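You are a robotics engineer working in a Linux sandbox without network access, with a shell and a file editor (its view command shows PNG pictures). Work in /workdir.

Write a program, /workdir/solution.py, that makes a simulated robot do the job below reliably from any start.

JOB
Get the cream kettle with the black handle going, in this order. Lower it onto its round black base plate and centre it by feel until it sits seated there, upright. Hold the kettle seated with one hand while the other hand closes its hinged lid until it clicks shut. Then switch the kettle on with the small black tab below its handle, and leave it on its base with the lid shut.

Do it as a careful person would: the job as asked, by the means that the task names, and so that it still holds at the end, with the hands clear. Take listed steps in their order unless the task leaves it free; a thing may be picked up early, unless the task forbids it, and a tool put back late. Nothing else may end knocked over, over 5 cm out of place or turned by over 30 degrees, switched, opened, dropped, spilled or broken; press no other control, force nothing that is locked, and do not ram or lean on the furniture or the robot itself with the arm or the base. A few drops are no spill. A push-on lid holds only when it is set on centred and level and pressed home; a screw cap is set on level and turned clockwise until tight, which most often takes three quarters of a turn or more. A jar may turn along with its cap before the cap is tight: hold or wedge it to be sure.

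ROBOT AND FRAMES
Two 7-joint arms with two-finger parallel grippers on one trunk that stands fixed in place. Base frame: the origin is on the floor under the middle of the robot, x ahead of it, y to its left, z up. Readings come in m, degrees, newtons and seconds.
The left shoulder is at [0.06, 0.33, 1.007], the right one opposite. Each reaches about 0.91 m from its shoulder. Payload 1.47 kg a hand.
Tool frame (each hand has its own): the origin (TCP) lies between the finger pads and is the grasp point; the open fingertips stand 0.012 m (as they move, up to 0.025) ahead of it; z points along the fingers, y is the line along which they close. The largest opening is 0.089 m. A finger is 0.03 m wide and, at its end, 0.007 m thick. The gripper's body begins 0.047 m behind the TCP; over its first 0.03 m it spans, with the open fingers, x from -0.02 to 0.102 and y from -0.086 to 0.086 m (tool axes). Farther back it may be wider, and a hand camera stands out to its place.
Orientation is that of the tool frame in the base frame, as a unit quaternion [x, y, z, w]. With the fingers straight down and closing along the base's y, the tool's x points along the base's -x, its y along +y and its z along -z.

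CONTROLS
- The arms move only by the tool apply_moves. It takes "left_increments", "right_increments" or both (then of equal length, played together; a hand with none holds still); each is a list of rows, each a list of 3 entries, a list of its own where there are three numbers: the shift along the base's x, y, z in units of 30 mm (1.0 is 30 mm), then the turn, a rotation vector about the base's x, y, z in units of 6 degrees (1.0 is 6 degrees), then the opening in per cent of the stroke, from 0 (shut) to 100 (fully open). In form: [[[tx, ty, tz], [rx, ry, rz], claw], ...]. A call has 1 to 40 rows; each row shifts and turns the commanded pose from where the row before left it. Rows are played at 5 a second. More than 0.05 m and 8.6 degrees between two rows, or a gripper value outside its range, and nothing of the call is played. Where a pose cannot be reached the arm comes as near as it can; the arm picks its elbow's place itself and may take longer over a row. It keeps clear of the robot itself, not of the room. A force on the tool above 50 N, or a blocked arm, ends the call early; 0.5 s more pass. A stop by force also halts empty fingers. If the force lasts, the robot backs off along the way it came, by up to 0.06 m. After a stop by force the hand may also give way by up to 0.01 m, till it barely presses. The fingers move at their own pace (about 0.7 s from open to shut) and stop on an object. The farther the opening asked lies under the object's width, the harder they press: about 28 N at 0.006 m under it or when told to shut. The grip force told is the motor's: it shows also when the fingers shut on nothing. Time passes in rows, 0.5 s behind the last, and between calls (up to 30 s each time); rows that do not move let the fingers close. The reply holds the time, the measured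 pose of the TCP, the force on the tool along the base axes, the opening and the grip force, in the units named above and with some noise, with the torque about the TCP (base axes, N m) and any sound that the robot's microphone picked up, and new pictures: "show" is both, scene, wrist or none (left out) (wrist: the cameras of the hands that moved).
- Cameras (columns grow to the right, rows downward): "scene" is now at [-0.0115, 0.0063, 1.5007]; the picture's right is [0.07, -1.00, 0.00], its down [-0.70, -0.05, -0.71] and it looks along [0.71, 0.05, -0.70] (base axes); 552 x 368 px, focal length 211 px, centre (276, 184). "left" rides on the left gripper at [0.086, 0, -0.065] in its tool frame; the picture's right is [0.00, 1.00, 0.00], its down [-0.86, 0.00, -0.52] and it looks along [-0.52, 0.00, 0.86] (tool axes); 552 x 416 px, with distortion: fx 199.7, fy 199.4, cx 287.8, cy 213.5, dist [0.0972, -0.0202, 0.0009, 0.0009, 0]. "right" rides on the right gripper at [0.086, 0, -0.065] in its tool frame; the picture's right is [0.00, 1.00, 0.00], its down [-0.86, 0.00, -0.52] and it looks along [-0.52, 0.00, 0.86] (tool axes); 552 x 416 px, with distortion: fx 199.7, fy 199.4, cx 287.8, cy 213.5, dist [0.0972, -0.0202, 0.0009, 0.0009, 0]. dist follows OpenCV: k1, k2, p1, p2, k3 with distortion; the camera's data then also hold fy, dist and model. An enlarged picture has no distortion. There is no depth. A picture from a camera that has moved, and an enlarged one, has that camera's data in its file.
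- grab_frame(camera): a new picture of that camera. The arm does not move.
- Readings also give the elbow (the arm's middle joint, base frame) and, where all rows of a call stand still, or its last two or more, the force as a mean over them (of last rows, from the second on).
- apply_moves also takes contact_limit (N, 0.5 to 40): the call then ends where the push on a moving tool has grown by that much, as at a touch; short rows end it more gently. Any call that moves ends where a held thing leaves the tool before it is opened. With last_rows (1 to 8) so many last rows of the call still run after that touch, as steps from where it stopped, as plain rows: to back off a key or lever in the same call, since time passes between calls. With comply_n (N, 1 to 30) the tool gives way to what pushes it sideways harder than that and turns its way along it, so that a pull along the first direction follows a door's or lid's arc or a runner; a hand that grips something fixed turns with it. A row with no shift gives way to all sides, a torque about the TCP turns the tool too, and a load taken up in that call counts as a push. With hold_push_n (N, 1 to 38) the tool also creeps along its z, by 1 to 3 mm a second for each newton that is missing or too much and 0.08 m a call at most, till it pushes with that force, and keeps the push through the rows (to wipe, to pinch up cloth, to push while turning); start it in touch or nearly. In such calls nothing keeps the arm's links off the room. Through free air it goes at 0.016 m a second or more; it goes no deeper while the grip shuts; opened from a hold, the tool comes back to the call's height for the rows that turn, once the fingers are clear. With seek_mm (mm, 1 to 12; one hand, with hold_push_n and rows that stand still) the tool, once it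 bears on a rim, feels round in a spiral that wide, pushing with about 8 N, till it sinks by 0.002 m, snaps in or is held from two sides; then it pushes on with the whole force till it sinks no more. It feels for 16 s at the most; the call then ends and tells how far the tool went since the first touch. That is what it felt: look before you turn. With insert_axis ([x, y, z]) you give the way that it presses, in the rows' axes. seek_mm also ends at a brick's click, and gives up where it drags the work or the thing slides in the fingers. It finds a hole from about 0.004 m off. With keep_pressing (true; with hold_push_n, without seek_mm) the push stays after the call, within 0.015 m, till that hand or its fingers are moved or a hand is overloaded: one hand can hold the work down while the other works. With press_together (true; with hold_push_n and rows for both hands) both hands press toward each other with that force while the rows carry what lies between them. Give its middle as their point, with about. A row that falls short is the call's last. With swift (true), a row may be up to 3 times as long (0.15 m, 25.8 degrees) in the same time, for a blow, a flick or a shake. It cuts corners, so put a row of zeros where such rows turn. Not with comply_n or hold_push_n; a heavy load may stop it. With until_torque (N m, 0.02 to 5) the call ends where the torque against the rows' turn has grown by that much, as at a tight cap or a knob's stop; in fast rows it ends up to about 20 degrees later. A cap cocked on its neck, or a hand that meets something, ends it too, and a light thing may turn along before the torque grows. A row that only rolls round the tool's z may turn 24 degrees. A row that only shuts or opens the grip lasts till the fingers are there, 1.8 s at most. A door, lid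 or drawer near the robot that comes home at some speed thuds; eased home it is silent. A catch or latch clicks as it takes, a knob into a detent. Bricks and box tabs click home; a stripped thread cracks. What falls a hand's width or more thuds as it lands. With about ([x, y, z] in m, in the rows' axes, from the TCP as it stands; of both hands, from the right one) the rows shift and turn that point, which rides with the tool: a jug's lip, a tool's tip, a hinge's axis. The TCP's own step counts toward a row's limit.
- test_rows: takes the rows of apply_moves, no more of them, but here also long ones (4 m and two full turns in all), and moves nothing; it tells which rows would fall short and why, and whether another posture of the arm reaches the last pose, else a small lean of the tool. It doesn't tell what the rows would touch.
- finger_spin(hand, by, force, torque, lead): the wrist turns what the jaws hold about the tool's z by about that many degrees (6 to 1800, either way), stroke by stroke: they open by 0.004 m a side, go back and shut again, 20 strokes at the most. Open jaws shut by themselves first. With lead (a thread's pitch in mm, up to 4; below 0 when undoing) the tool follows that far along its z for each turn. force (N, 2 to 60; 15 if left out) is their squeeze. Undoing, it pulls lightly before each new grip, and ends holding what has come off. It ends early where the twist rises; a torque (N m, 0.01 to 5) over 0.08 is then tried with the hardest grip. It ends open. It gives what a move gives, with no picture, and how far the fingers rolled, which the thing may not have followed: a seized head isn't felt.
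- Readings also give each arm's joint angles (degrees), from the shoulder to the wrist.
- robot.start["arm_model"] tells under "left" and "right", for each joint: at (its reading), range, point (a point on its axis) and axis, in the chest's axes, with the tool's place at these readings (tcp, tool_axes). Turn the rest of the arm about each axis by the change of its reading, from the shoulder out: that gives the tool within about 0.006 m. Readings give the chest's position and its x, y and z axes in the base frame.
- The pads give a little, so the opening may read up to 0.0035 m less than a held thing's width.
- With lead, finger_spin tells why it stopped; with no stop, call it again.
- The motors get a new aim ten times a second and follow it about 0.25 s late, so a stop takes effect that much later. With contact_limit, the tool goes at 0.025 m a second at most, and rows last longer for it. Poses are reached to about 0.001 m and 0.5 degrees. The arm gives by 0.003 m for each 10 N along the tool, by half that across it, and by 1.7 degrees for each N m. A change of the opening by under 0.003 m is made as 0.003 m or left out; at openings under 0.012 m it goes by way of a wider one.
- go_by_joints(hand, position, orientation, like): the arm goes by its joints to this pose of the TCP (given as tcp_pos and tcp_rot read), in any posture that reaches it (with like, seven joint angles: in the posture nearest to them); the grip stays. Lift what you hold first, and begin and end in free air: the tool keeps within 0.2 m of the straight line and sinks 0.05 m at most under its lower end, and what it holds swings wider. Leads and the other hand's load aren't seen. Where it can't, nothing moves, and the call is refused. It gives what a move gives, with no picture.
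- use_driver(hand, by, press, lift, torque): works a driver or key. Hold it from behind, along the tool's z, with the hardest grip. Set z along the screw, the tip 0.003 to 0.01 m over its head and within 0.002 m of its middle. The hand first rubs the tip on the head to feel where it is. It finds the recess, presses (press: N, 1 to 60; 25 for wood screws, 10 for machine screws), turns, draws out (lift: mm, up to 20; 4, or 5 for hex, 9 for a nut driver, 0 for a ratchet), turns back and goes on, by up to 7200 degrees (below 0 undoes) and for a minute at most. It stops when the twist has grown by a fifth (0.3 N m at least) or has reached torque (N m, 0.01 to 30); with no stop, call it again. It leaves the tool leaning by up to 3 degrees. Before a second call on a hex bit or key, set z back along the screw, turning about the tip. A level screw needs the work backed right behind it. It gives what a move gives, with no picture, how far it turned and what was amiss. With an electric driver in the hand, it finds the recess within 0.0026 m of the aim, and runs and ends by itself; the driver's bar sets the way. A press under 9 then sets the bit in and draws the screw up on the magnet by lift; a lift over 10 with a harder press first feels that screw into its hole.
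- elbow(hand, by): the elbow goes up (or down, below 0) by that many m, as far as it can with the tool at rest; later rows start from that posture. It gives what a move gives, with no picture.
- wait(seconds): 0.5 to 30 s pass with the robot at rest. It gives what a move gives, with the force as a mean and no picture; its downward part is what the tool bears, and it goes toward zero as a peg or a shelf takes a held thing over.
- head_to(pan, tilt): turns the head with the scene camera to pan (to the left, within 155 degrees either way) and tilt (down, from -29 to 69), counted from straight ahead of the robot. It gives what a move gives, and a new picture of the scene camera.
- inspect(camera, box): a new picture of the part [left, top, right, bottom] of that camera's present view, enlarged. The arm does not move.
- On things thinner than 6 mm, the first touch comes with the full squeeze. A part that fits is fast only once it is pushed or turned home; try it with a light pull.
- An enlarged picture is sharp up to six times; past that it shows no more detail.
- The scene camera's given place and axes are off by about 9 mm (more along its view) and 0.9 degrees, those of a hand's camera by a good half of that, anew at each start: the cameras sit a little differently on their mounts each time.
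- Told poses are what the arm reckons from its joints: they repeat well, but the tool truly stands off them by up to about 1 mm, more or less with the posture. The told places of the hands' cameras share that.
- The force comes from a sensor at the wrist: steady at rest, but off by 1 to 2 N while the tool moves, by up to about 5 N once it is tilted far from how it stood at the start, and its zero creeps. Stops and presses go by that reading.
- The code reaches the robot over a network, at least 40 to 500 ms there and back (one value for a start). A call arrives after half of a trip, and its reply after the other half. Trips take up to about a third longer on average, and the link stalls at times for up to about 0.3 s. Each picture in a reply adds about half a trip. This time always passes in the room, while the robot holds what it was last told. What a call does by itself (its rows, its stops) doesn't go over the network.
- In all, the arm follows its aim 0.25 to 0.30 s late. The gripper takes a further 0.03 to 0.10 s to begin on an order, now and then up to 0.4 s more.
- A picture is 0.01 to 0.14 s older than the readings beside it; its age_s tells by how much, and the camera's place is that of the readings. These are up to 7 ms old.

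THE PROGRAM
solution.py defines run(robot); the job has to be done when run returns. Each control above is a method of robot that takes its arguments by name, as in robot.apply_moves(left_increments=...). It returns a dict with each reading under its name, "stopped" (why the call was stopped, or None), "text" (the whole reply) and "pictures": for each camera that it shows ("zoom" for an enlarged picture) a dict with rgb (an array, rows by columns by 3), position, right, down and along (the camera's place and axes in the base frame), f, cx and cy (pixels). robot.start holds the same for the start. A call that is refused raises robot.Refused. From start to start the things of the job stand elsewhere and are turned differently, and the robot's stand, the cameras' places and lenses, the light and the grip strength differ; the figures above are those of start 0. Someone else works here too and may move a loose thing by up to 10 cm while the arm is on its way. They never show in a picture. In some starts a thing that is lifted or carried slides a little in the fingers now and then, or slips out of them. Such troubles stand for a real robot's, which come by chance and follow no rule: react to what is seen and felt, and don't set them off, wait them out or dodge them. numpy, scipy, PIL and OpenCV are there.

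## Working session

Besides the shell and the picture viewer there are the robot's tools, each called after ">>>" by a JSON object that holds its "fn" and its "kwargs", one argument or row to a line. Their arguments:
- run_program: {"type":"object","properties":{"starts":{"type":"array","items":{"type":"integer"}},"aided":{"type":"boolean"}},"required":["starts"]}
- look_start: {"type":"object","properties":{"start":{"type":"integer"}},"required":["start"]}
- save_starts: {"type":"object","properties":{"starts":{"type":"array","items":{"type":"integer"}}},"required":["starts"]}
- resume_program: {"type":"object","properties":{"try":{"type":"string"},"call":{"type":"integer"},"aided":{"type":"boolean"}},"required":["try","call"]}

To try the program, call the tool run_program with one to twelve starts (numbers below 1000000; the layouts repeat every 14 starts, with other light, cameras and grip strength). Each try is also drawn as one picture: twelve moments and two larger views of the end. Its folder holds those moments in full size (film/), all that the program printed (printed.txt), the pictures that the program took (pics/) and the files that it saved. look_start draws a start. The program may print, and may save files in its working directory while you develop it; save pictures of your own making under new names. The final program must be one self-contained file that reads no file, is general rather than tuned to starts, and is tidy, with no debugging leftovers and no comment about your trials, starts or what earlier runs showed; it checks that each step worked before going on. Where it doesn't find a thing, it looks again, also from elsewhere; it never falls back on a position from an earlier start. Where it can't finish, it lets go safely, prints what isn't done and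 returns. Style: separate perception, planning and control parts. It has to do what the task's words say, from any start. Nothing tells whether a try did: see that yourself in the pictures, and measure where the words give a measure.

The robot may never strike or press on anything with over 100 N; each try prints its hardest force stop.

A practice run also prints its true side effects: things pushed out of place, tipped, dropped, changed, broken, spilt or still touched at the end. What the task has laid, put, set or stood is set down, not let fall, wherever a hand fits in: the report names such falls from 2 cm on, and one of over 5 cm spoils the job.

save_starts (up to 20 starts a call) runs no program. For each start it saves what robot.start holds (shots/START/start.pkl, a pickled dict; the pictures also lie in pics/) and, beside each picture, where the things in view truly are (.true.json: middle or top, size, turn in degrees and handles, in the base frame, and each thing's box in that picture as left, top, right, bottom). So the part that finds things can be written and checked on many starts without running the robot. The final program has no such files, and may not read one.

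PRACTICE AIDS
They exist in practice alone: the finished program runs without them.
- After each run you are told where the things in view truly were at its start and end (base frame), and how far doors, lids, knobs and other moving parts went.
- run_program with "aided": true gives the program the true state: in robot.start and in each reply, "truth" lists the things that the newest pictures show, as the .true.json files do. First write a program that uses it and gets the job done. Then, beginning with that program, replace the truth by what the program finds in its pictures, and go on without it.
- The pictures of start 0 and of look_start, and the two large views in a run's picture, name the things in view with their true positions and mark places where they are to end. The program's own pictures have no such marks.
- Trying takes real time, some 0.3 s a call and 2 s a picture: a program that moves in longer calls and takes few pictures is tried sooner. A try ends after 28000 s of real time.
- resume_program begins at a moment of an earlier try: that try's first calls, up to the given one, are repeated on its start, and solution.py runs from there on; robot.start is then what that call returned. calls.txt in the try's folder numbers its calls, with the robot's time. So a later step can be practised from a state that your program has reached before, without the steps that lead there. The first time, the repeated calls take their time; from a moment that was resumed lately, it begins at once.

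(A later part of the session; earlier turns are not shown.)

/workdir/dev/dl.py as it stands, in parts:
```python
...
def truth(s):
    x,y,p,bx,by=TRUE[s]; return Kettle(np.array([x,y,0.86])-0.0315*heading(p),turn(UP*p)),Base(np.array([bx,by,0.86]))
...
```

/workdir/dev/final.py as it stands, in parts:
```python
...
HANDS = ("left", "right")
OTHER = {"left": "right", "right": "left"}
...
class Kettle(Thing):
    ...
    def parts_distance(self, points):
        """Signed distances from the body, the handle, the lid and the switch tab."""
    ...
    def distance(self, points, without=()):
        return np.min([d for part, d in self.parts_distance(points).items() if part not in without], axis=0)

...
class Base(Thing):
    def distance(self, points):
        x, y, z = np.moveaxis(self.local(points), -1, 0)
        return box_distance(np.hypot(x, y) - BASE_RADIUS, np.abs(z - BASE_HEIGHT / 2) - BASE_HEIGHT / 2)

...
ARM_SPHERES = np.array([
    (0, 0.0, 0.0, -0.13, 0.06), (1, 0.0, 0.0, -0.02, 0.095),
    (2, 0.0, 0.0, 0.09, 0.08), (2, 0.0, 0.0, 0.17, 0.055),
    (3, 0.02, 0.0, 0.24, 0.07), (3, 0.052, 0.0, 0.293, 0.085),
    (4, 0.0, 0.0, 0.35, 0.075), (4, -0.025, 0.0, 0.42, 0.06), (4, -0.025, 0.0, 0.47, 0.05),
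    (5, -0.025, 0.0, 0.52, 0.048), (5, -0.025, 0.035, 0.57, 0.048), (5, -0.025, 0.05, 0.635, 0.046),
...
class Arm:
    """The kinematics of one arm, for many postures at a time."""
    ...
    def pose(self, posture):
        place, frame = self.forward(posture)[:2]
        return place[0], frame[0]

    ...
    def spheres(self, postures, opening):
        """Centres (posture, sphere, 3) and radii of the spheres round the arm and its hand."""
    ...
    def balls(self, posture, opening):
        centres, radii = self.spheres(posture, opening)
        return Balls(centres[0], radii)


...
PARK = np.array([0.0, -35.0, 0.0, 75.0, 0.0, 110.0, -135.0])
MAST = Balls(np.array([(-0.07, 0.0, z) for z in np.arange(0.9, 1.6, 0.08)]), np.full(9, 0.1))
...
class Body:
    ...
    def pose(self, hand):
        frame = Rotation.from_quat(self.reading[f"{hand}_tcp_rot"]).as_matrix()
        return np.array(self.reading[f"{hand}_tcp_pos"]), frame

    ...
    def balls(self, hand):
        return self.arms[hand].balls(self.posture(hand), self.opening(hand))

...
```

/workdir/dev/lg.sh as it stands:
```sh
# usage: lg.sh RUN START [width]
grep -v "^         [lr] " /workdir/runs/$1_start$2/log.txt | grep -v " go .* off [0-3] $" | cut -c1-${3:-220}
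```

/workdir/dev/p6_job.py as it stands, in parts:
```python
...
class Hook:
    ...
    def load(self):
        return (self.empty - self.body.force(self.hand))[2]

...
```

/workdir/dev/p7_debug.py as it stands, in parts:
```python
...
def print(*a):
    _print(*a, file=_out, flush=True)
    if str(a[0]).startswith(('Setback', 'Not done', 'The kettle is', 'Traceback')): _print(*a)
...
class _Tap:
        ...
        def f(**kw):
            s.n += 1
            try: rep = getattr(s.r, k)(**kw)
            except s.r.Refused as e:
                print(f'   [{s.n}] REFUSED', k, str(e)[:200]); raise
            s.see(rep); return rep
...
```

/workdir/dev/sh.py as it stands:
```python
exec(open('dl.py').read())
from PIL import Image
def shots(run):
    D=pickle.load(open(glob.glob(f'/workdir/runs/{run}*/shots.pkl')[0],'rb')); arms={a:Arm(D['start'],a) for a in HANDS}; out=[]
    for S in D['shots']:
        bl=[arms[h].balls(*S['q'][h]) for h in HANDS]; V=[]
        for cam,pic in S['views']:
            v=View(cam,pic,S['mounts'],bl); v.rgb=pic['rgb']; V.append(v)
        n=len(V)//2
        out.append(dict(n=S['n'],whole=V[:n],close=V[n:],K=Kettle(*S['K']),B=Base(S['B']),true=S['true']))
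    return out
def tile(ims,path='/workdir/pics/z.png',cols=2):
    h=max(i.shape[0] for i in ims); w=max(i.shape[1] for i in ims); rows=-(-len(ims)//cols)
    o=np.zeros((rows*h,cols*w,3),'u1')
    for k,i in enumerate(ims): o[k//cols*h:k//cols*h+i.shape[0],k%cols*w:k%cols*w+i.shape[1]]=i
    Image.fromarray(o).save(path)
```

```bash
cd /workdir/dev; for s in 15 17 23 24 25 27; do echo == $s; grep -E "HOP|STOP|REFUSED" /workdir/runs/019_start$s/log.txt | cut -c1-330; done
```

```text
== 15
== 17
[99 t244] HOP right [  -1.  -35.    0.   75.    0.  110. -136.] -> [  19.  -45.    8.  119.  -31.   66. -117.] got [106. -54. -20. 113. -79. 115. -89.] t: 243.5 left_tcp_pos: [0.7427, 0.2058, 1.0049] left_tcp_rot: [-0.64, 0.299, -0.261, 0.658] left_ft_force: [-0.7, 0.1, -13.3] left_wrist_torque: [-0.67, -0.89, -0.12] left_openin
[99 t244] HOP right [  -1.  -35.    0.   75.    0.  110. -136.] -> [ 38. -56.  16. 163. -63.  21. -98.] got [106. -54. -20. 113. -79. 115. -89.] t: 243.5 left_tcp_pos: [0.7427, 0.2058, 1.0049] left_tcp_rot: [-0.64, 0.299, -0.261, 0.658] left_ft_force: [-0.7, 0.1, -13.3] left_wrist_torque: [-0.67, -0.89, -0.12] left_opening: 0.08
== 23
[105 t212] HOP left [ 38. -23. -45.  76. -72. -55. -77.] -> [ 40.  -1. -53.  80. -95. -60. -74.] got [ 31.  -0. -44.  80. -95. -60. -74.] t: 211.5 left_tcp_pos: [0.5386, 0.1878, 1.429] left_tcp_rot: [0.251, 0.653, -0.311, 0.644] left_ft_force: [-2.0, 1.4, 0.5] left_wrist_torque: [0.08, 0.05, 0.07] left_opening: 0.0357 left_finge
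[136 t254] HOP left [  39.    3.  -44.   89. -105.  -69.  -32.] -> [ 35.  10. -27.  96. -69. -66. -32.] got [ 56. -15. -27. 113. 105.  43. 146.] t: 253.5 left_tcp_pos: [0.5165, -0.0118, 1.3325] left_tcp_rot: [0.048, -0.653, 0.728, -0.203] left_ft_force: [-2.2, 1.6, 0.9] left_wrist_torque: [0.17, 0.08, 0.2] left_opening: 0.0496 l
[136 t254] HOP left [  39.    3.  -44.   89. -105.  -69.  -32.] -> [ 31.  18.  -9. 103. -33. -64. -32.] got [ 56. -15. -27. 113. 105.  43. 146.] t: 253.5 left_tcp_pos: [0.5165, -0.0118, 1.3325] left_tcp_rot: [0.048, -0.653, 0.728, -0.203] left_ft_force: [-2.2, 1.6, 0.9] left_wrist_torque: [0.17, 0.08, 0.2] left_opening: 0.0496 l
[136 t254] HOP left [  39.    3.  -44.   89. -105.  -69.  -32.] -> [ 23.  34.  26. 116.  39. -58. -32.] got [ 56. -15. -27. 113. 105.  43. 146.] t: 253.5 left_tcp_pos: [0.5165, -0.0118, 1.3325] left_tcp_rot: [0.048, -0.653, 0.728, -0.203] left_ft_force: [-2.2, 1.6, 0.9] left_wrist_torque: [0.17, 0.08, 0.2] left_opening: 0.0496 l
[155 t287] HOP right [  -1.  -35.    0.   75.    0.  110. -135.] -> [ 15. -22.   4.  88. -30.  75. -33.] got [ 41. -22. -12.  87. -41.  81. -27.] t: 286.7 left_tcp_pos: [0.6858, -0.0328, 0.9878] left_tcp_rot: [0.772, -0.09, 0.623, 0.085] left_ft_force: [-2.0, 1.3, 0.8] left_wrist_torque: [-0.63, 0.14, 0.1] left_opening: 0.0235 l
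[180 t332] HOP left [ 44.  26.   0. 117.  42. -48. -24.] -> [ 36.   1.  -2. 105.  43.   7. -59.] got [ 28.   1.   7. 106.  42.   7. -59.] t: 332.4 left_tcp_pos: [0.6246, -0.0186, 1.2311] left_tcp_rot: [0.737, -0.378, 0.547, 0.118] left_ft_force: [-1.9, 0.9, 0.9] left_wrist_torque: [0.03, -0.02, 0.06] left_opening: 0.05 left_fing
== 24
   [37] REFUSED go_by_joints it found no way there; nothing moved
[38 t89] HOP right [   4.  -35.   11.   98.  -38.   94. -123.] -> [   5.  -35.   16.  109.  -56.   85. -118.] got [  35.  -32.    1.  107.  -69.   99. -111.] t: 89.0 left_tcp_pos: [0.2848, 0.3298, 1.4133] left_tcp_rot: [-0.371, 0.892, -0.1, 0.238] left_ft_force: [-0.1, 0.1, -0.3] left_wrist_torque: [0.0, -0.02, 0.0] left_opening
[39 t94] HOP right [  35.  -32.    1.  107.  -69.   99. -111.] -> [   7.  -35.   22.  120.  -75.   76. -112.] got [-62. -34.  70.  90. 131. -63.  58.] t: 93.8 left_tcp_pos: [0.285, 0.3299, 1.4133] left_tcp_rot: [-0.371, 0.892, -0.1, 0.238] left_ft_force: [0.3, 0.2, -0.2] left_wrist_torque: [-0.02, 0.04, -0.01] left_opening: 0.08
[103 t232] HOP left [  35.  -54.  -11.   99.  -30.   90. -138.] -> [  70.  -73.  -22.  123.  -60.   71. -140.] got [  -1.  -27.  -12.   90. -159.  -59.  -18.] t: 231.7 left_tcp_pos: [0.4124, 0.3461, 1.3416] left_tcp_rot: [0.016, 0.852, -0.094, 0.514] left_ft_force: [-0.1, 0.3, -0.1] left_wrist_torque: [0.0, -0.01, -0.02] left_op
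[165 t367] HOP right [   7.  -34.    8.   97.  -36.   95. -126.] -> [  14.  -33.   16.  120.  -71.   79. -117.] got [ 64.  -2. -22.  93.  99. -91.  68.] t: 367.3 left_tcp_pos: [0.2846, 0.33, 1.4136] left_tcp_rot: [-0.371, 0.892, -0.098, 0.239] left_ft_force: [0.4, 0.3, -0.1] left_wrist_torque: [-0.02, 0.05, -0.02] left_opening: 
[228 t493] HOP left [  35.  -54.  -11.   99.  -29.   91. -138.] -> [  70.  -73.  -22.  123.  -59.   71. -140.] got [  -1.  -27.  -13.   90. -158.  -60.  -19.] t: 492.6 left_tcp_pos: [0.4123, 0.348, 1.3408] left_tcp_rot: [0.019, 0.853, -0.096, 0.512] left_ft_force: [0.1, 0.0, 0.0] left_wrist_torque: [0.01, 0.01, 0.0] left_opening
[384 t776] HOP right [  -1.  -35.    0.   75.    0.  110. -135.] -> [  20.  -16.    1.   99.   61.   61. -132.] got [  23.   24.  -18.   38. -112.  -82.   63.] t: 776.2 left_tcp_pos: [0.2847, 0.3301, 1.4131] left_tcp_rot: [-0.37, 0.892, -0.1, 0.24] left_ft_force: [0.3, 0.7, -0.1] left_wrist_torque: [-0.07, 0.05, -0.05] left_open
[384 t776] HOP right [  -1.  -35.    0.   75.    0.  110. -135.] -> [  42.    4.    2.  124.  122.   13. -129.] got [  23.   24.  -18.   38. -112.  -82.   63.] t: 776.2 left_tcp_pos: [0.2847, 0.3301, 1.4131] left_tcp_rot: [-0.37, 0.892, -0.1, 0.24] left_ft_force: [0.3, 0.7, -0.1] left_wrist_torque: [-0.07, 0.05, -0.05] left_open
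[394 t794] HOP right [  -1.  -35.    0.   75.    1.  110. -136.] -> [  17.  -16.    4.  100.   59.   62. -131.] got [  22.   24.  -15.   39. -117.  -81.   63.] t: 794.4 left_tcp_pos: [0.2847, 0.3298, 1.4132] left_tcp_rot: [-0.37, 0.892, -0.1, 0.24] left_ft_force: [0.2, 0.5, 0.2] left_wrist_torque: [-0.07, 0.06, -0.02] left_openi
[394 t794] HOP right [  -1.  -35.    0.   75.    1.  110. -136.] -> [  36.    4.    7.  124.  118.   15. -127.] got [  22.   24.  -15.   39. -117.  -81.   63.] t: 794.4 left_tcp_pos: [0.2847, 0.3298, 1.4132] left_tcp_rot: [-0.37, 0.892, -0.1, 0.24] left_ft_force: [0.2, 0.5, 0.2] left_wrist_torque: [-0.07, 0.06, -0.02] left_openi
[402 t810] HOP right [  -1.  -35.    0.   75.    0.  110. -136.] -> [  18.  -16.    3.  100.   59.   62. -131.] got [  28.   24.  -28.   40. -109.  -84.   61.] t: 809.8 left_tcp_pos: [0.2846, 0.3299, 1.4132] left_tcp_rot: [-0.37, 0.892, -0.1, 0.24] left_ft_force: [0.3, 0.7, 0.0] left_wrist_torque: [-0.1, 0.07, -0.05] left_openin
[402 t810] HOP right [  -1.  -35.    0.   75.    0.  110. -136.] -> [  37.    4.    6.  125.  118.   15. -127.] got [  28.   24.  -28.   40. -109.  -84.   61.] t: 809.8 left_tcp_pos: [0.2846, 0.3299, 1.4132] left_tcp_rot: [-0.37, 0.892, -0.1, 0.24] left_ft_force: [0.3, 0.7, 0.0] left_wrist_torque: [-0.1, 0.07, -0.05] left_openin
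[412 t827] HOP right [  -1.  -35.    0.   75.    0.  110. -135.] -> [  19.  -16.    2.  100.   59.   62. -131.] got [  24.   24.  -19.   40. -114.  -82.   62.] t: 827.3 left_tcp_pos: [0.2847, 0.3299, 1.4132] left_tcp_rot: [-0.37, 0.892, -0.1, 0.24] left_ft_force: [0.2, 0.6, 0.0] left_wrist_torque: [-0.08, 0.04, -0.04] left_openi
[412 t827] HOP right [  -1.  -35.    0.   75.    0.  110. -135.] -> [  39.    4.    4.  125.  118.   15. -127.] got [  24.   24.  -19.   40. -114.  -82.   62.] t: 827.3 left_tcp_pos: [0.2847, 0.3299, 1.4132] left_tcp_rot: [-0.37, 0.892, -0.1, 0.24] left_ft_force: [0.2, 0.6, 0.0] left_wrist_torque: [-0.08, 0.04, -0.04] left_openi
== 25
[38 t92] HOP right [ 30. -14.   7.  70. -27. 112. -89.] -> [ 62.   7.  13.  65. -56. 113. -43.] got [ 55.   7.  22.  65. -57. 114. -42.] t: 92.5 left_tcp_pos: [0.2853, 0.3305, 1.4137] left_tcp_rot: [-0.371, 0.892, -0.1, 0.238] left_ft_force: [-0.4, 0.1, -0.6] left_wrist_torque: [-0.01, -0.11, -0.02] left_opening: 0.0888 left_fin
   [40] STOP stopped (right hand): the force on the tool passed its limit at 61 N (the readings are from after the stop); the commanded pose is now the measured one
[40 t96] HOP right [ 64.  28.  13.  72. -76. 102.  -2.] -> [ 72.  48.   7.  81. -97.  90.  38.] got [ 69.  39.  10.  76. -90.  96.  24.] t: 95.9 left_tcp_pos: [0.2852, 0.3304, 1.4137] left_tcp_rot: [-0.37, 0.893, -0.1, 0.238] left_ft_force: [-0.4, -0.2, -0.7] left_wrist_torque: [0.03, -0.14, -0.01] left_opening: 0.0888 left_fing
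== 27
[37 t89] HOP right [   4.  -35.    4.   97.  -36.   85. -115.] -> [  8. -36.   8. 119. -74.  60. -94.] got [ -86.  -49.   46.   84. -166.  -46.   30.] t: 89.2 left_tcp_pos: [0.2852, 0.3299, 1.4131] left_tcp_rot: [-0.37, 0.892, -0.099, 0.24] left_ft_force: [0.3, -0.3, 0.4] left_wrist_torque: [0.03, 0.07, 0.01] left_opening: 0.089
[74 t154] HOP left [  28.  -16.  -31.   72.   29.  108. -156.] -> [  50.    1.  -57.   85.   47.   90. -121.] got [  37.    1.  -44.   85.   47.   90. -121.] t: 154.2 left_tcp_pos: [0.5607, 0.2084, 1.2357] left_tcp_rot: [-0.49, 0.778, -0.366, -0.14] left_ft_force: [0.6, 0.4, 1.2] left_wrist_torque: [0.09, 0.07, -0.07] left_openi
[155 t244] HOP left [ 71.  16. -80.  99.  62.  70. -85.] -> [ 54.   1. -56.  92.  37.  93. -97.] got [ 46.   1. -47.  92.  37.  93. -97.] t: 243.7 left_tcp_pos: [0.519, 0.1905, 1.158] left_tcp_rot: [-0.639, 0.703, -0.207, -0.236] left_ft_force: [0.8, 0.2, 0.6] left_wrist_torque: [0.03, 0.07, -0.08] left_opening: 0.089 left_finge
[165 t265] HOP right [  17.  -19.    5.   73.    4.  112. -132.] -> [  36.   -3.   11.   72.    8.  114. -128.] got [  28.   -3.   19.   72.    8.  114. -128.] t: 265.0 left_tcp_pos: [0.2856, 0.3302, 1.4136] left_tcp_rot: [-0.37, 0.892, -0.098, 0.24] left_ft_force: [0.3, -0.4, 0.6] left_wrist_torque: [0.07, 0.07, 0.01] left_open
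[189 t308] HOP left [  9. -15. -10.  87.  24.  84. -17.] -> [ 22.   5. -21.  99.  47.  59. 102.] got [ 12.   5. -11.  99.  46.  58. 103.] t: 307.6 left_tcp_pos: [0.6452, 0.1877, 1.1243] left_tcp_rot: [0.462, 0.8, -0.192, 0.331] left_ft_force: [0.7, 0.2, 1.1] left_wrist_torque: [0.12, 0.12, -0.06] left_opening: 0.089 left_finger_
[227 t361] HOP right [  -1.  -35.    0.   75.    0.  110. -136.] -> [-12. -13.  44.  86. -48.  86. -43.] got [-60.  19. 124.  83. -79. 110. -32.] t: 361.3 left_tcp_pos: [0.6419, -0.0572, 0.9839] left_tcp_rot: [0.813, -0.274, 0.483, 0.175] left_ft_force: [1.2, -0.1, 1.9] left_wrist_torque: [-0.39, 0.65, -0.11] left_opening: 0.023
   [241] REFUSED go_by_joints it found no way there; nothing moved
[244 t390] HOP left [  27.  -23.    0.   89.   48.   71. -132.] -> [  33.   -6.   -1.   98.   94.   36. -136.] got [ 60.  30. -71.  69. -64. -71.  58.] t: 390.5 left_tcp_pos: [0.5328, -0.0699, 1.3571] left_tcp_rot: [0.407, -0.579, 0.686, 0.168] left_ft_force: [0.8, 0.3, 1.5] left_wrist_torque: [0.28, 0.08, -0.12] left_opening: 0
[244 t390] HOP left [  27.  -23.    0.   89.   48.   71. -132.] -> [  39.   11.   -2.  108.  140.    2. -140.] got [ 60.  30. -71.  69. -64. -71.  58.] t: 390.5 left_tcp_pos: [0.5328, -0.0699, 1.3571] left_tcp_rot: [0.407, -0.579, 0.686, 0.168] left_ft_force: [0.8, 0.3, 1.5] left_wrist_torque: [0.28, 0.08, -0.12] left_opening: 0
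   [246] STOP stopped (left hand): the force on the tool passed its limit at 70 N (the readings are from after the stop); the commanded pose is now the measured one
[246 t394] HOP left [ 39.  17. -47.  66. -42. -32.  -8.] -> [ 21.   6. -29.  63. -18.   7. -72.] got [ 40.  13. -43.  69. -43. -26. -17.] t: 394.0 left_tcp_pos: [0.6503, 0.1394, 1.5659] left_tcp_rot: [0.352, -0.4, 0.756, -0.38] left_ft_force: [-0.1, -1.0, 4.2] left_wrist_torque: [0.18, 0.44, 0.1] left_opening: 0.0573 left_finger
   [247] STOP stopped (left hand): the force on the tool passed its limit at 59 N (the readings are from after the stop); the commanded pose is now the measured one
[247 t395] HOP left [ 40.  13. -43.  69. -43. -26. -17.] -> [ 26.  -2. -36.  70. -29.  15. -47.] got [ 40.  10. -40.  70. -44. -18. -18.] t: 395.2 left_tcp_pos: [0.6525, 0.1563, 1.5707] left_tcp_rot: [0.387, -0.394, 0.734, -0.396] left_ft_force: [0.0, -0.6, 3.2] left_wrist_torque: [0.11, 0.35, 0.06] left_opening: 0.0646 left_fin
[247 t395] HOP left [ 40.  13. -43.  69. -43. -26. -17.] -> [ 11. -17. -29.  71. -16.  55. -77.] got [ 40.  10. -40.  70. -44. -18. -18.] t: 395.2 left_tcp_pos: [0.6525, 0.1563, 1.5707] left_tcp_rot: [0.387, -0.394, 0.734, -0.396] left_ft_force: [0.0, -0.6, 3.2] left_wrist_torque: [0.11, 0.35, 0.06] left_opening: 0.0646 left_fin
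   [254] REFUSED go_by_joints it found no way there; nothing moved
```

```bash
cd /workdir/dev && bash lg.sh 019 25 200 | head -30; echo; bash lg.sh 019 27 200 | head -90
```

```text
[35 t58] survey  K [493.5 143.3 854.3] yaw 81.0 tilt 0.0 B [805.6  38.7 854.5] | errK [ 2.4  0.4 -5.7] 0.0 tilt 0 errB [ 6.6 -0.3 -5.5] true off [-307.9  103.9    0. ] lid 82.0 sw 0.0 sup B437/0.91 B2
[35 t58] next_carry right m 15 -> [570.   30.  854.8] 120 (7s)
[38 t92] HOP right [ 30. -14.   7.  70. -27. 112. -89.] -> [ 62.   7.  13.  65. -56. 113. -43.] got [ 55.   7.  22.  65. -57. 114. -42.] t: 92.5 left_tcp_pos: [0.2853, 0.3305, 1.4137] left_tcp_rot: [-
   [40] STOP stopped (right hand): the force on the tool passed its limit at 61 N (the readings are from after the stop); the commanded pose is now the measured one
[40 t96] HOP right [ 64.  28.  13.  72. -76. 102.  -2.] -> [ 72.  48.   7.  81. -97.  90.  38.] got [ 69.  39.  10.  76. -90.  96.  24.] t: 95.9 left_tcp_pos: [0.2852, 0.3304, 1.4137] left_tcp_rot: [-
[40 t96] go TROUBLE the right arm was stopped: stopped (right hand): the force on the tool passed its limit at 61 N (the readings are from after the stop); the commanded pose is now the measured one
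Setback: the right arm was stopped: stopped (right hand): the force on the tool passed its limit at 61 N (the readings are from after the stop); the commanded pose is now the measured one.
[48 t109] see_kettle  K [470.  156.6 860.4] yaw 57.2 tilt 2.0 B [805.6  38.7 854.5] | errK [ 1.2 -1.   0.4] 0.2 tilt 0 errB [ 6.6 -0.3 -5.5] true off [-330.2  118.6    0. ] lid 81.8 sw 0.0 sup K102/0.
[50 t111] see_base  K [470.  156.6 860.4] yaw 57.2 tilt 2.0 B [804.6  38.4 855.6] | errK [ 1.2 -1.   0.4] 0.2 tilt 0 errB [ 5.6 -0.6 -4.4] true off [-330.2  118.6    0. ] lid 81.8 sw 0.0 sup B63/0.88 
[50 t111] next_carry TROUBLE the arms have no room to bring the kettle to its base
Setback: the arms have no room to bring the kettle to its base.
[52 t113] see_kettle  K [468.9 156.4 862.3] yaw 57.2 tilt 2.3 B [804.6  38.4 855.6] | errK [ 0.1 -1.2  2.3] 0.2 tilt 0 errB [ 5.6 -0.6 -4.4] true off [-330.2  118.6    0. ] lid 81.8 sw 0.0 sup K110/0.
[54 t115] see_base  K [468.9 156.4 862.3] yaw 57.2 tilt 2.3 B [804.4  38.3 855.8] | errK [ 0.1 -1.2  2.3] 0.2 tilt 0 errB [ 5.4 -0.7 -4.2] true off [-330.2  118.6    0. ] lid 81.8 sw 0.0 sup B63/0.88 
[54 t115] next_carry TROUBLE the arms have no room to bring the kettle to its base
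Setback: the arms have no room to bring the kettle to its base.
[56 t117] see_kettle  K [468.2 156.3 863.1] yaw 57.3 tilt 2.3 B [804.4  38.3 855.8] | errK [-0.6 -1.3  3.1] 0.3 tilt 0 errB [ 5.4 -0.7 -4.2] true off [-330.2  118.6    0. ] lid 81.8 sw 0.0 sup K109/0.
[58 t119] see_base  K [468.2 156.3 863.1] yaw 57.3 tilt 2.3 B [804.3  38.3 855.8] | errK [-0.6 -1.3  3.1] 0.3 tilt 0 errB [ 5.3 -0.7 -4.2] true off [-330.2  118.6    0. ] lid 81.8 sw 0.0 sup B63/0.88 
[58 t119] next_carry TROUBLE the arms have no room to bring the kettle to its base
Setback: the arms have no room to bring the kettle to its base.
[60 t121] see_kettle  K [468.3 156.1 863. ] yaw 57.3 tilt 2.2 B [804.3  38.3 855.8] | errK [-0.6 -1.5  3. ] 0.3 tilt 0 errB [ 5.3 -0.7 -4.2] true off [-330.2  118.6    0. ] lid 81.8 sw 0.0 sup K109/0.
[62 t123] see_base  K [468.3 156.1 863. ] yaw 57.3 tilt 2.2 B [804.4  38.4 855.8] | errK [-0.6 -1.5  3. ] 0.3 tilt 0 errB [ 5.4 -0.6 -4.2] true off [-330.2  118.6    0. ] lid 81.8 sw 0.0 sup B63/0.88 
[62 t123] next_carry TROUBLE the arms have no room to bring the kettle to its base
Setback: the arms have no room to bring the kettle to its base.
[64 t125] see_kettle  K [468.3 156.1 863. ] yaw 57.1 tilt 2.3 B [804.4  38.4 855.8] | errK [-0.6 -1.4  3. ] 0.1 tilt 0 errB [ 5.4 -0.6 -4.2] true off [-330.2  118.6    0. ] lid 81.8 sw 0.0 sup K108/0.
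[66 t127] see_base  K [468.3 156.1 863. ] yaw 57.1 tilt 2.3 B [804.4  38.3 855.8] | errK [-0.6 -1.4  3. ] 0.1 tilt 0 errB [ 5.4 -0.7 -4.2] true off [-330.2  118.6    0. ] lid 81.8 sw 0.0 sup B63/0.88 
[66 t127] next_carry TROUBLE the arms have no room to bring the kettle to its base
Setback: the arms have no room to bring the kettle to its base.
[68 t129] see_kettle  K [468.1 156.  863.2] yaw 57.3 tilt 2.3 B [804.4  38.3 855.8] | errK [-0.7 -1.5  3.2] 0.3 tilt 0 errB [ 5.4 -0.7 -4.2] true off [-330.2  118.6    0. ] lid 81.8 sw 0.0 sup K106/0.
[70 t131] see_base  K [468.1 156.  863.2] yaw 57.3 tilt 2.3 B [804.2  38.3 855.8] | errK [-0.7 -1.5  3.2] 0.3 tilt 0 errB [ 5.2 -0.7 -4.2] true off [-330.2  118.6    0. ] lid 81.8 sw 0.0 sup B63/0.88 
[70 t131] next_carry TROUBLE the arms have no room to bring the kettle to its base

[34 t54] survey  K [428.6  42.7 857.1] yaw -65.1 tilt 0.0 B [746.3  20.2 856.4] | errK [-0.1  0.1 -2.9] -0.1 tilt 0 errB [ 3.3  0.2 -3.6] true off [-314.3   22.5    0. ] lid 82.0 sw 0.0 sup B400/0.86 
[34 t54] next_carry right m 21 -> [746.3  20.2 872.4] -136 (4s)
[37 t89] HOP right [   4.  -35.    4.   97.  -36.   85. -115.] -> [  8. -36.   8. 119. -74.  60. -94.] got [ -86.  -49.   46.   84. -166.  -46.   30.] t: 89.2 left_tcp_pos: [0.2852, 0.3299, 1.4131] le
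[37 t89] go TROUBLE the right arm took another posture
Setback: the right arm took another posture.
[45 t101] see_kettle  K [428.8  42.5 859.7] yaw -65.2 tilt 1.2 B [746.3  20.2 856.4] | errK [ 0.1 -0.1 -0.3] -0.2 tilt 0 errB [ 3.3  0.2 -3.6] true off [-314.3   22.5    0. ] lid 82.0 sw 0.0 sup K135/
[47 t103] see_base  K [428.8  42.5 859.7] yaw -65.2 tilt 1.2 B [743.6  19.5 858. ] | errK [ 0.1 -0.1 -0.3] -0.2 tilt 0 errB [ 0.6 -0.5 -2. ] true off [-314.3   22.5    0. ] lid 82.0 sw 0.0 sup B26/0.6
[47 t103] next_carry right m 19 -> [746.3  20.2 872.4] -136 
[55 t113] see_kettle  K [430.3  42.5 859.3] yaw -65.2 tilt 0.9 B [743.6  19.5 858. ] | errK [ 1.6 -0.  -0.7] -0.2 tilt 0 errB [ 0.6 -0.5 -2. ] true off [-314.3   22.5    0. ] lid 82.0 sw 0.0 sup K180/
[57 t120] enter F [0. 0. 0.] T [0.01, -0.07, -0.11] q [   5.   -4.   37.  153. -160.   61.  -98.] gap 1.0 
[63 t131] see_kettle  K [434.7  43.1 897.9] yaw -67.6 tilt 1.8 B [743.6  19.5 858. ] | errK [ 1.5  1.9 -0.1] 0.4 tilt 1 errB [ 0.6 -0.5 -2. ] true off [-309.8   21.2   38. ] lid 81.8 sw 0.0 sup K122/0
[63 t131] lift F [ -0.   -0.2 -13.8] T [-0.82, -0.64, -0.09] q [   6.  -12.   36.  152. -160.   52.  -92.] gap 4.1 
[72 t151] carry F [ -0.2  -0.2 -13.7] T [-0.88, 0.51, 0.08] q [  25.   49.   30.   79. -109.  102. -145.] gap 5.2 
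[74 t154] HOP left [  28.  -16.  -31.   72.   29.  108. -156.] -> [  50.    1.  -57.   85.   47.   90. -121.] got [  37.    1.  -44.   85.   47.   90. -121.] t: 154.2 left_tcp_pos: [0.5607, 0.2084, 1.
[75 t156] go left [ 72.  19. -84.  98.  65.  72. -86.] off 4 
[80 t157] see_both True K [747.3  20.2 897.2] yaw -136.1 tilt 2.0 B [747.9  12.  858.6] | errK [2.6 0.3 0.2] -0.1 tilt 1 errB [ 4.9 -8.  -1.4] true off [ 1.7 -0.1 37. ] lid 81.8 sw 0.0 sup K124/0.79 B
[91 t172] set_down F [-0.5 -0.4  0.4] T [-0.05, -0.05, 0.06] q [  24.   50.   31.   81. -110.  102. -140.] gap 0.0 
[96 t174] see_both True K [745.6  14.4 874.6] yaw -134.3 tilt 0.0 B [748.2  11.6 858.6] | errK [ 0.7 -1.3 -1.4] -0.3 tilt 0 errB [ 5.2 -8.4 -1.4] true off [ 1.9 -4.3 16. ] lid 82.0 sw 0.0 sup K131/0.7
[102 t186] see_kettle  K [744.7  11.8 890.1] yaw -135.2 tilt 0.7 B [748.2  11.6 858.6] | errK [ 1.4 -0.5  0.1] -0.2 tilt 1 errB [ 5.2 -8.4 -1.4] true off [ 0.3 -7.7 30. ] lid 81.8 sw 0.0 sup K67/0.66 
[102 t186] lift F [ -0.3  -0.2 -13.8] T [-0.91, 0.49, 0.07] q [  24.   49.   30.   80. -109.  102. -144.] gap 4.5 
[107 t187] see_both True K [745.6  11.5 890.8] yaw -135.3 tilt 1.4 B [747.4  11.4 858.7] | errK [ 2.3 -0.8  0.8] -0.3 tilt 1 errB [ 4.4 -8.6 -1.3] true off [ 0.3 -7.7 30. ] lid 81.8 sw 0.0 sup K123/0.
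[119 t203] set_down F [-0.3 -0.4  0.5] T [-0.03, -0.03, 0.04] q [  24.   52.   31.   79. -110.  103. -142.] gap 0.0 
[124 t204] see_both True K [744.7  14.9 874.7] yaw -132.4 tilt 0.0 B [748.   11.3 858.8] | errK [ 0.6 -1.6 -1.3] -0.4 tilt 0 errB [ 5.  -8.7 -1.2] true off [ 1.1 -3.6 16. ] lid 82.0 sw 0.0 sup K130/0.
[130 t216] see_kettle  K [744.5  12.3 890.6] yaw -133.8 tilt 0.9 B [748.   11.3 858.8] | errK [ 0.6 -0.3  0.6] 0.2 tilt 1 errB [ 5.  -7.7 -1.2] true off [ 0.9 -6.3 30. ] lid 81.8 sw 0.0 sup K68/0.66 K
[130 t216] lift F [ -0.2  -0.3 -13.8] T [-0.92, 0.46, 0.06] q [  23.   48.   31.   83. -110.  101. -143.] gap 4.6 
[135 t218] see_both True K [745.5  12.1 890.8] yaw -133.9 tilt 1.4 B [747.4  10.9 859. ] | errK [ 1.6 -0.6  0.8] 0.1 tilt 1 errB [ 4.4 -8.1 -1. ] true off [ 0.9 -6.3 30. ] lid 81.8 sw 0.0 sup K126/0.7
[147 t234] set_down F [-0.  -0.3  0.3] T [-0.04, -0.04, 0.05] q [  23.   49.   30.   82. -111.  100. -140.] gap 0.0 
[152 t235] see_both True K [745.3  12.6 875.1] yaw -129.3 tilt 0.0 B [748.   10.2 859.2] | errK [ 0.5 -0.9 -0.9] -0.3 tilt 0 errB [ 5.  -8.8 -0.8] true off [ 1.8 -5.5 16. ] lid 81.8 sw 0.0 sup K128/0.
[154 t242] withdraw F [ 0.  -0.3  0.3] T [-0.02, -0.01, 0.03] q [  29.   49.   33.   83. -107.  108. -139.] gap 0.8 
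[154 t242] hold_and_shut 0 None
Setback: the arms have no room to shut the lid.
[155 t244] HOP left [ 71.  16. -80.  99.  62.  70. -85.] -> [ 54.   1. -56.  92.  37.  93. -97.] got [ 46.   1. -47.  92.  37.  93. -97.] t: 243.7 left_tcp_pos: [0.519, 0.1905, 1.158] left_tcp_rot: [-
[162 t255] see_kettle  K [743.5  13.  874.5] yaw -129.3 tilt 0.7 B [748.   10.2 859.2] | errK [-1.3 -0.5 -1.5] -0.3 tilt 0 errB [ 5.  -8.8 -0.8] true off [ 1.8 -5.5 16. ] lid 81.8 sw 0.0 sup K94/0.73 
[162 t255] next_carry right m 22 -> [748.   10.2 875.2] -144 (4s)
[165 t265] HOP right [  17.  -19.    5.   73.    4.  112. -132.] -> [  36.   -3.   11.   72.    8.  114. -128.] got [  28.   -3.   19.   72.    8.  114. -128.] t: 265.0 left_tcp_pos: [0.2856, 0.3302, 
[170 t270] see_kettle  K [743.5  12.6 875.2] yaw -129.5 tilt 0.6 B [748.   10.2 859.2] | errK [-1.3 -0.9 -0.8] -0.5 tilt 0 errB [ 5.  -8.8 -0.8] true off [ 1.8 -5.5 16. ] lid 81.8 sw 0.0 sup K119/0.72
[172 t276] enter F [0. 0. 0.] T [-0.03, -0.04, 0.01] q [  71.   51.  -43.   87.  -70.   62. -143.] gap 0.9 
[178 t287] see_kettle  K [744.2   9.  899.5] yaw -131.3 tilt 1.0 B [748.   10.2 859.2] | errK [-0.5 -0.8  0.5] -0.3 tilt 1 errB [ 5.  -6.8 -0.8] true off [ 1.7 -7.2 39. ] lid 81.8 sw -0.0 sup K74/0.66
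[178 t287] lift F [ -0.   -0.2 -13.8] T [-0.94, 0.43, 0.02] q [  72.   49.  -44.   87.  -71.   63. -142.] gap 3.5 
[187 t300] carry F [ -0.1  -0.3 -13.6] T [-0.78, 0.65, 0.05] q [  67.   59.  -40.   69.  -58.   79. -152.] gap 4.0 
[189 t308] HOP left [  9. -15. -10.  87.  24.  84. -17.] -> [ 22.   5. -21.  99.  47.  59. 102.] got [ 12.   5. -11.  99.  46.  58. 103.] t: 307.6 left_tcp_pos: [0.6452, 0.1877, 1.1243] left_tcp_rot: 
[189 t308] go left [ 22.   5. -21.  99.  47.  59. 102.] off 10 
[194 t309] see_both True K [748.5   9.9 895.6] yaw -144.3 tilt 0.7 B [743.3  14.4 857.7] | errK [ 1.  -0.7 -1.4] -0.3 tilt 1 errB [ 0.3 -2.6 -2.3] true off [ 4.5 -6.5 37. ] lid 81.8 sw 0.0 sup K103/0.
[204 t322] set_down F [ 0.2 -0.4  0.5] T [-0.02, -0.02, 0.04] q [  67.   60.  -39.   69.  -58.   80. -148.] gap 0.0 
[209 t324] see_both True K [744.   14.2 874. ] yaw -143.4 tilt 0.0 B [742.9  16.2 857.9] | errK [-0.2 -1.8 -2. ] -0.4 tilt 0 errB [-0.1 -0.8 -2.1] true off [ 1.2 -1.  16. ] lid 82.0 sw 0.0 sup K141/0.
[211 t330] withdraw F [ 0.1 -0.4  0.2] T [-0.01, -0.02, 0.04] q [  71.   64.  -36.   61.  -55.   89. -151.] gap 0.7 
[211 t330] hold_and_shut 25 left
[222 t348] see_kettle  K [745.3  14.9 872.5] yaw -142.9 tilt 0.1 B [742.9  16.2 857.9] | errK [ 1.2 -1.1 -3.5] 0.1 tilt 0 errB [-0.1 -0.8 -2.1] true off [ 1.2 -1.  16. ] lid 82.0 sw 0.0 sup K85/0.83 
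[225 t356] check_hold 0.024 F [1.1 0.3 2. ] 
[227 t361] HOP right [  -1.  -35.    0.   75.    0.  110. -136.] -> [-12. -13.  44.  86. -48.  86. -43.] got [-60.  19. 124.  83. -79. 110. -32.] t: 361.3 left_tcp_pos: [0.6419, -0.0572, 0.9839] left_
[227 t361] go TROUBLE the right arm took another posture
Setback: the right arm took another posture.
[239 t380] see_kettle  K [742.8  15.1 874.7] yaw -143.3 tilt 0.3 B [742.9  16.2 857.9] | errK [-1.3 -0.9 -1.3] -0.3 tilt 0 errB [-0.1 -0.8 -2.1] true off [ 1.2 -1.  16. ] lid 82.0 sw 0.0 sup K85/0.77 
[239 t380] hold_and_shut 25 left
   [241] REFUSED go_by_joints it found no way there; nothing moved
[244 t390] HOP left [  27.  -23.    0.   89.   48.   71. -132.] -> [  33.   -6.   -1.   98.   94.   36. -136.] got [ 60.  30. -71.  69. -64. -71.  58.] t: 390.5 left_tcp_pos: [0.5328, -0.0699, 1.3571]
[244 t390] HOP left [  27.  -23.    0.   89.   48.   71. -132.] -> [  39.   11.   -2.  108.  140.    2. -140.] got [ 60.  30. -71.  69. -64. -71.  58.] t: 390.5 left_tcp_pos: [0.5328, -0.0699, 1.3571]
[244 t390] go TROUBLE the left arm took another posture
Setback: the left arm took another posture.
   [246] STOP stopped (left hand): the force on the tool passed its limit at 70 N (the readings are from after the stop); the commanded pose is now the measured one
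[246 t394] HOP left [ 39.  17. -47.  66. -42. -32.  -8.] -> [ 21.   6. -29.  63. -18.   7. -72.] got [ 40.  13. -43.  69. -43. -26. -17.] t: 394.0 left_tcp_pos: [0.6503, 0.1394, 1.5659] left_tcp_rot: 
[246 t394] go TROUBLE the left arm was stopped: stopped (left hand): the force on the tool passed its limit at 70 N (the readings are from after the stop); the commanded pose is now the measured one
Setback: the left arm was stopped: stopped (left hand): the force on the tool passed its limit at 70 N (the readings are from after the stop); the commanded pose is now the measured one.
   [247] STOP stopped (left hand): the force on the tool passed its limit at 59 N (the readings are from after the stop); the commanded pose is now the measured one
[247 t395] HOP left [ 40.  13. -43.  69. -43. -26. -17.] -> [ 26.  -2. -36.  70. -29.  15. -47.] got [ 40.  10. -40.  70. -44. -18. -18.] t: 395.2 left_tcp_pos: [0.6525, 0.1563, 1.5707] left_tcp_rot: 
[247 t395] HOP left [ 40.  13. -43.  69. -43. -26. -17.] -> [ 11. -17. -29.  71. -16.  55. -77.] got [ 40.  10. -40.  70. -44. -18. -18.] t: 395.2 left_tcp_pos: [0.6525, 0.1563, 1.5707] left_tcp_rot: 
[247 t395] go TROUBLE the left arm was stopped: stopped (left hand): the force on the tool passed its limit at 59 N (the readings are from after the stop); the commanded pose is now the measured one
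Setback: the left arm was stopped: stopped (left hand): the force on the tool passed its limit at 59 N (the readings are from after the stop); the commanded pose is now the measured one.
[252 t403] see_kettle  K [741.3  15.2 875.8] yaw -143.4 tilt 0.4 B [742.9  16.2 857.9] | errK [-2.8 -0.8 -0.2] -0.4 tilt 0 errB [-0.1 -0.8 -2.1] true off [ 1.2 -1.  16. ] lid 82.0 sw 0.0 sup K86/0.78 
[252 t403] hold_and_shut 25 left
   [254] REFUSED go_by_joints it found no way there; nothing moved
[261 t412] see_kettle  K [744.5  15.4 873.4] yaw -143.0 tilt 0.4 B [742.9  16.2 857.9] | errK [ 0.3 -0.6 -2.6] 0.0 tilt 0 errB [-0.1 -0.8 -2.1] true off [ 1.2 -1.  16. ] lid 82.0 sw 0.0 sup K91/0.82 
[264 t419] check_hold 0.024 F [1.3 0.3 2. ] 
   [279] heard click
[279 t448] press (np.True_, True) right [ 743.6   22.4 1130.1] F [3.7 2.5 8.6] 
[280 t449] check_hold 0.0237 F [0.1 0.1 2.7] 
[292 t473] go left [  23.    1.    0.  128.  113.   19. -124.] off 6 
[295 t474] see_kettle  K [743.8  15.  873. ] yaw -142.6 tilt 0.3 B [742.9  16.2 857.9] | errK [ 0.6 -1.  -3. ] 0.4 tilt 0 errB [-0.1 -0.8 -2.1] true off [ 0.2 -1.  16. ] lid -0.0 sw 0.0 sup K126/0.73 
   [306] heard click
[306 t490] press (np.True_, True) left [629.3  67.  920.6] F [ 0.7 -0.1  1.8] 
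[315 t502] press (np.False_, False) left [629.2  67.  922.7] F [0.7 0.2 1.8] 
[321 t511] see_kettle  K [744.2  15.3 872. ] yaw -142.7 tilt 0.3 B [742.9  16.2 857.9] | errK [ 1.  -0.7 -4. ] 0.3 tilt 0 errB [-0.1 -0.8 -2.1] true off [ 0.2 -1.  16. ] lid -0.0 sw 14.0 sup K81/0.81 
The kettle is on its base, shut and switched on.
[321 t511] end
```

```bash
cd /workdir/dev && cat > t27.py <<'E'
exec(open('sh.py').read())
np.set_printoptions(precision=0)
st = pickle.load(open('../runs/019_start24/shots.pkl','rb'))['start']
A={h:Arm(st,h) for h in HANDS}
R=[('right',[19,-45,8,119,-31,66,-117]),('right',[5,-35,16,109,-56,85,-118]),('right',[7,-35,22,120,-75,76,-112]),('right',[8,-36,8,119,-74,60,-94]),('left',[70,-73,-22,123,-60,71,-140]),('right',[20,-16,1,99,61,61,-132]),('right',[-12,-13,44,86,-48,86,-43]),('left',[33,-6,-1,98,94,36,-136]),('left',[35,10,-27,96,-69,-66,-32]),('right',[14,-33,16,120,-71,79,-117])]
G=[('right',[4,-35,11,98,-38,94,-123]),('right',[35,-32,1,107,-69,99,-111]),('right',[4,-35,4,97,-36,85,-115]),('left',[35,-54,-11,99,-30,90,-138]),('left',[27,-23,0,89,48,71,-132]),('right',[41,-22,-12,87,-41,81,-27]),('right',[15,-22,4,88,-30,75,-33]),('right',[106,-54,-20,113,-79,115,-89]),('right',[-60,19,124,83,-79,110,-32]),('right',list(PARK))]
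for name,L in (('rejected',R),('accepted',G)):
    print(name)
    for h,q in L:
        q=np.array(q,float); c,r=A[h].spheres(q,0.089); c=c[0]; p,f=A[h].pose(q); n=len(ARM_SPHERES)
        o=A[OTHER[h]].balls(PARK,0.089)
        d=np.linalg.norm(c[:,None]-c[None],axis=2)-r[:,None]-r[None]
        print(h,q,'tcp',1000*p,'z',10*f[:,2],'elbow',1000*c[5],'wrist',1000*c[12],'other',round(1000*(o.distance(c)-r).min()),'mast',round(1000*(MAST.distance(c[2:])-r[2:]).min()),'fore-hand',round(1000*d[6:12,n+1:].min()),'up-hand',round(1000*d[:6,12:].min()))
room,K,B,arms,m=pickle.load(open('/tmp/room11.pkl','rb')); K,B=truth(11)
for t in np.linspace(0,1,11):
    q=np.array([64,28,13,72,-76,102,-2.])*(1-t)+t*np.array([72,48,7,81,-97,90,38.]); c,r=A['right'].spheres(q,0.036)
    print(round(t,1),1000*A['right'].pose(q)[0],{k:(round(1000*(v-r).min()),int((v-r).argmin())) for k,v in K.parts_distance(c[0]).items()},round(1000*(room.distance(c[0])-r)[2:].min()))
E
python t27.py
```

```text
rejected
right [  19.  -45.    8.  119.  -31.   66. -117.] tcp [ 406. -249. 1313.] z [ 8. -2. -6.] elbow [-104. -379. 1251.] wrist [ 169. -231. 1415.] other 374 mast 169 fore-hand 51 up-hand 211
right [   5.  -35.   16.  109.  -56.   85. -118.] tcp [ 408. -366. 1366.] z [ 5. -8. -4.] elbow [ -68. -327. 1276.] wrist [ 220. -202. 1433.] other 363 mast 134 fore-hand 51 up-hand 211
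right [   7.  -35.   22.  120.  -75.   76. -112.] tcp [ 444. -303. 1365.] z [ 6. -8. -0.] elbow [ -70. -326. 1275.] wrist [ 227. -163. 1363.] other 312 mast 118 fore-hand 51 up-hand 210
right [  8. -36.   8. 119. -74.  60. -94.] tcp [ 478. -366. 1379.] z [ 7. -7. -1.] elbow [ -70. -341. 1274.] wrist [ 248. -248. 1387.] other 390 mast 154 fore-hand 52 up-hand 210
left [  70.  -73.  -22.  123.  -60.   71. -140.] tcp [ 412.  350. 1344.] z [ 9. -2. -4.] elbow [ -13.  587. 1139.] wrist [ 171.  432. 1394.] other 470 mast 244 fore-hand 52 up-hand 211
right [  20.  -16.    1.   99.   61.   61. -132.] tcp [ 466.   -5. 1358.] z [ 2.  9. -4.] elbow [  31. -340. 1303.] wrist [ 338. -219. 1426.] other 297 mast 169 fore-hand 51 up-hand 212
right [-12. -13.  44.  86. -48.  86. -43.] tcp [ 508. -207. 1348.] z [ 6. -6. -5.] elbow [  39. -289. 1301.] wrist [ 295. -101. 1450.] other 272 mast 119 fore-hand 60 up-hand 211
left [  33.   -6.   -1.   98.   94.   36. -136.] tcp [ 534.  -64. 1367.] z [ 4. -9.  0.] elbow [  78.  319. 1304.] wrist [ 371.  137. 1374.] other 271 mast 167 fore-hand 51 up-hand 212
left [ 35.  10. -27.  96. -69. -66. -32.] tcp [ 518.   -6. 1336.] z [ 3. -9.  1.] elbow [ 153.  294. 1288.] wrist [ 499.  243. 1269.] other 327 mast 173 fore-hand 58 up-hand 146
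right [  14.  -33.   16.  120.  -71.   79. -117.] tcp [ 451. -316. 1332.] z [ 6. -8. -2.] elbow [ -58. -345. 1280.] wrist [ 237. -174. 1364.] other 328 mast 140 fore-hand 51 up-hand 210
accepted
right [   4.  -35.   11.   98.  -38.   94. -123.] tcp [ 369. -378. 1364.] z [ 4. -6. -7.] elbow [ -67. -329. 1276.] wrist [ 193. -240. 1494.] other 419 mast 143 fore-hand 51 up-hand 211
right [  35.  -32.    1.  107.  -69.   99. -111.] tcp [ 408. -369. 1370.] z [ 5. -8. -4.] elbow [ -32. -393. 1283.] wrist [ 219. -207. 1442.] other 364 mast 189 fore-hand 51 up-hand 211
right [   4.  -35.    4.   97.  -36.   85. -115.] tcp [ 391. -414. 1386.] z [ 5. -5. -6.] elbow [ -66. -335. 1277.] wrist [ 198. -288. 1503.] other 470 mast 151 fore-hand 51 up-hand 211
left [  35.  -54.  -11.   99.  -30.   90. -138.] tcp [ 315.  403. 1396.] z [ 7.  1. -7.] elbow [-104.  457. 1221.] wrist [  84.  401. 1512.] other 470 mast 198 fore-hand 51 up-hand 211
left [  27.  -23.    0.   89.   48.   71. -132.] tcp [ 356.    5. 1442.] z [ 2. -9. -4.] elbow [   1.  360. 1297.] wrist [ 249.  230. 1511.] other 249 mast 181 fore-hand 51 up-hand 212
right [ 41. -22. -12.  87. -41.  81. -27.] tcp [ 494. -291. 1387.] z [ 7. -3. -7.] elbow [  20. -379. 1298.] wrist [ 269. -250. 1508.] other 428 mast 189 fore-hand 61 up-hand 211
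right [ 15. -22.   4.  88. -30.  75. -33.] tcp [ 492. -288. 1394.] z [ 7. -3. -6.] elbow [  -1. -342. 1298.] wrist [ 264. -242. 1506.] other 426 mast 164 fore-hand 62 up-hand 211
right [106. -54. -20. 113. -79. 115. -89.] tcp [ 406. -252. 1318.] z [ 8. -2. -6.] elbow [ 134. -525. 1219.] wrist [ 179. -258. 1441.] other 378 mast 187 fore-hand 53 up-hand 211
right [-60.  19. 124.  83. -79. 110. -32.] tcp [ 511. -205. 1349.] z [ 6. -6. -5.] elbow [ 131. -367. 1294.] wrist [ 299. -110. 1462.] other 273 mast 205 fore-hand 62 up-hand 211
right [   0.  -35.    0.   75.    0.  110. -135.] tcp [ 285. -330. 1414.] z [ 5. -0. -9.] elbow [ -66. -330. 1277.] wrist [  95. -325. 1590.] other 470 mast 146 fore-hand 51 up-hand 202
0.0 [ 456.  130. 1171.] {'body': (77, 28), 'handle': (117, 26), 'lid': (24, 26), 'tab': (275, 34)} 79
0.1 [ 459.  143. 1153.] {'body': (57, 28), 'handle': (102, 26), 'lid': (28, 30), 'tab': (255, 34)} 70
0.2 [ 460.  155. 1135.] {'body': (39, 32), 'handle': (89, 26), 'lid': (12, 29), 'tab': (236, 34)} 64
0.3 [ 461.  168. 1116.] {'body': (20, 32), 'handle': (80, 26), 'lid': (-3, 29), 'tab': (216, 34)} 60
0.4 [ 462.  180. 1096.] {'body': (7, 32), 'handle': (74, 26), 'lid': (-12, 29), 'tab': (198, 34)} 59
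0.5 [ 461.  192. 1076.] {'body': (-13, 34), 'handle': (72, 29), 'lid': (-12, 30), 'tab': (180, 34)} 61
0.6 [ 459.  203. 1055.] {'body': (-16, 34), 'handle': (9, 34), 'lid': (-14, 31), 'tab': (163, 34)} 65
0.7 [ 457.  214. 1034.] {'body': (-7, 34), 'handle': (12, 31), 'lid': (6, 31), 'tab': (148, 34)} 72
0.8 [ 453.  224. 1011.] {'body': (2, 34), 'handle': (17, 31), 'lid': (29, 31), 'tab': (135, 34)} 80
0.9 [449. 234. 988.] {'body': (10, 34), 'handle': (32, 31), 'lid': (54, 31), 'tab': (126, 34)} 83
1.0 [444. 243. 965.] {'body': (18, 34), 'handle': (37, 31), 'lid': (80, 31), 'tab': (121, 34)} 78
```

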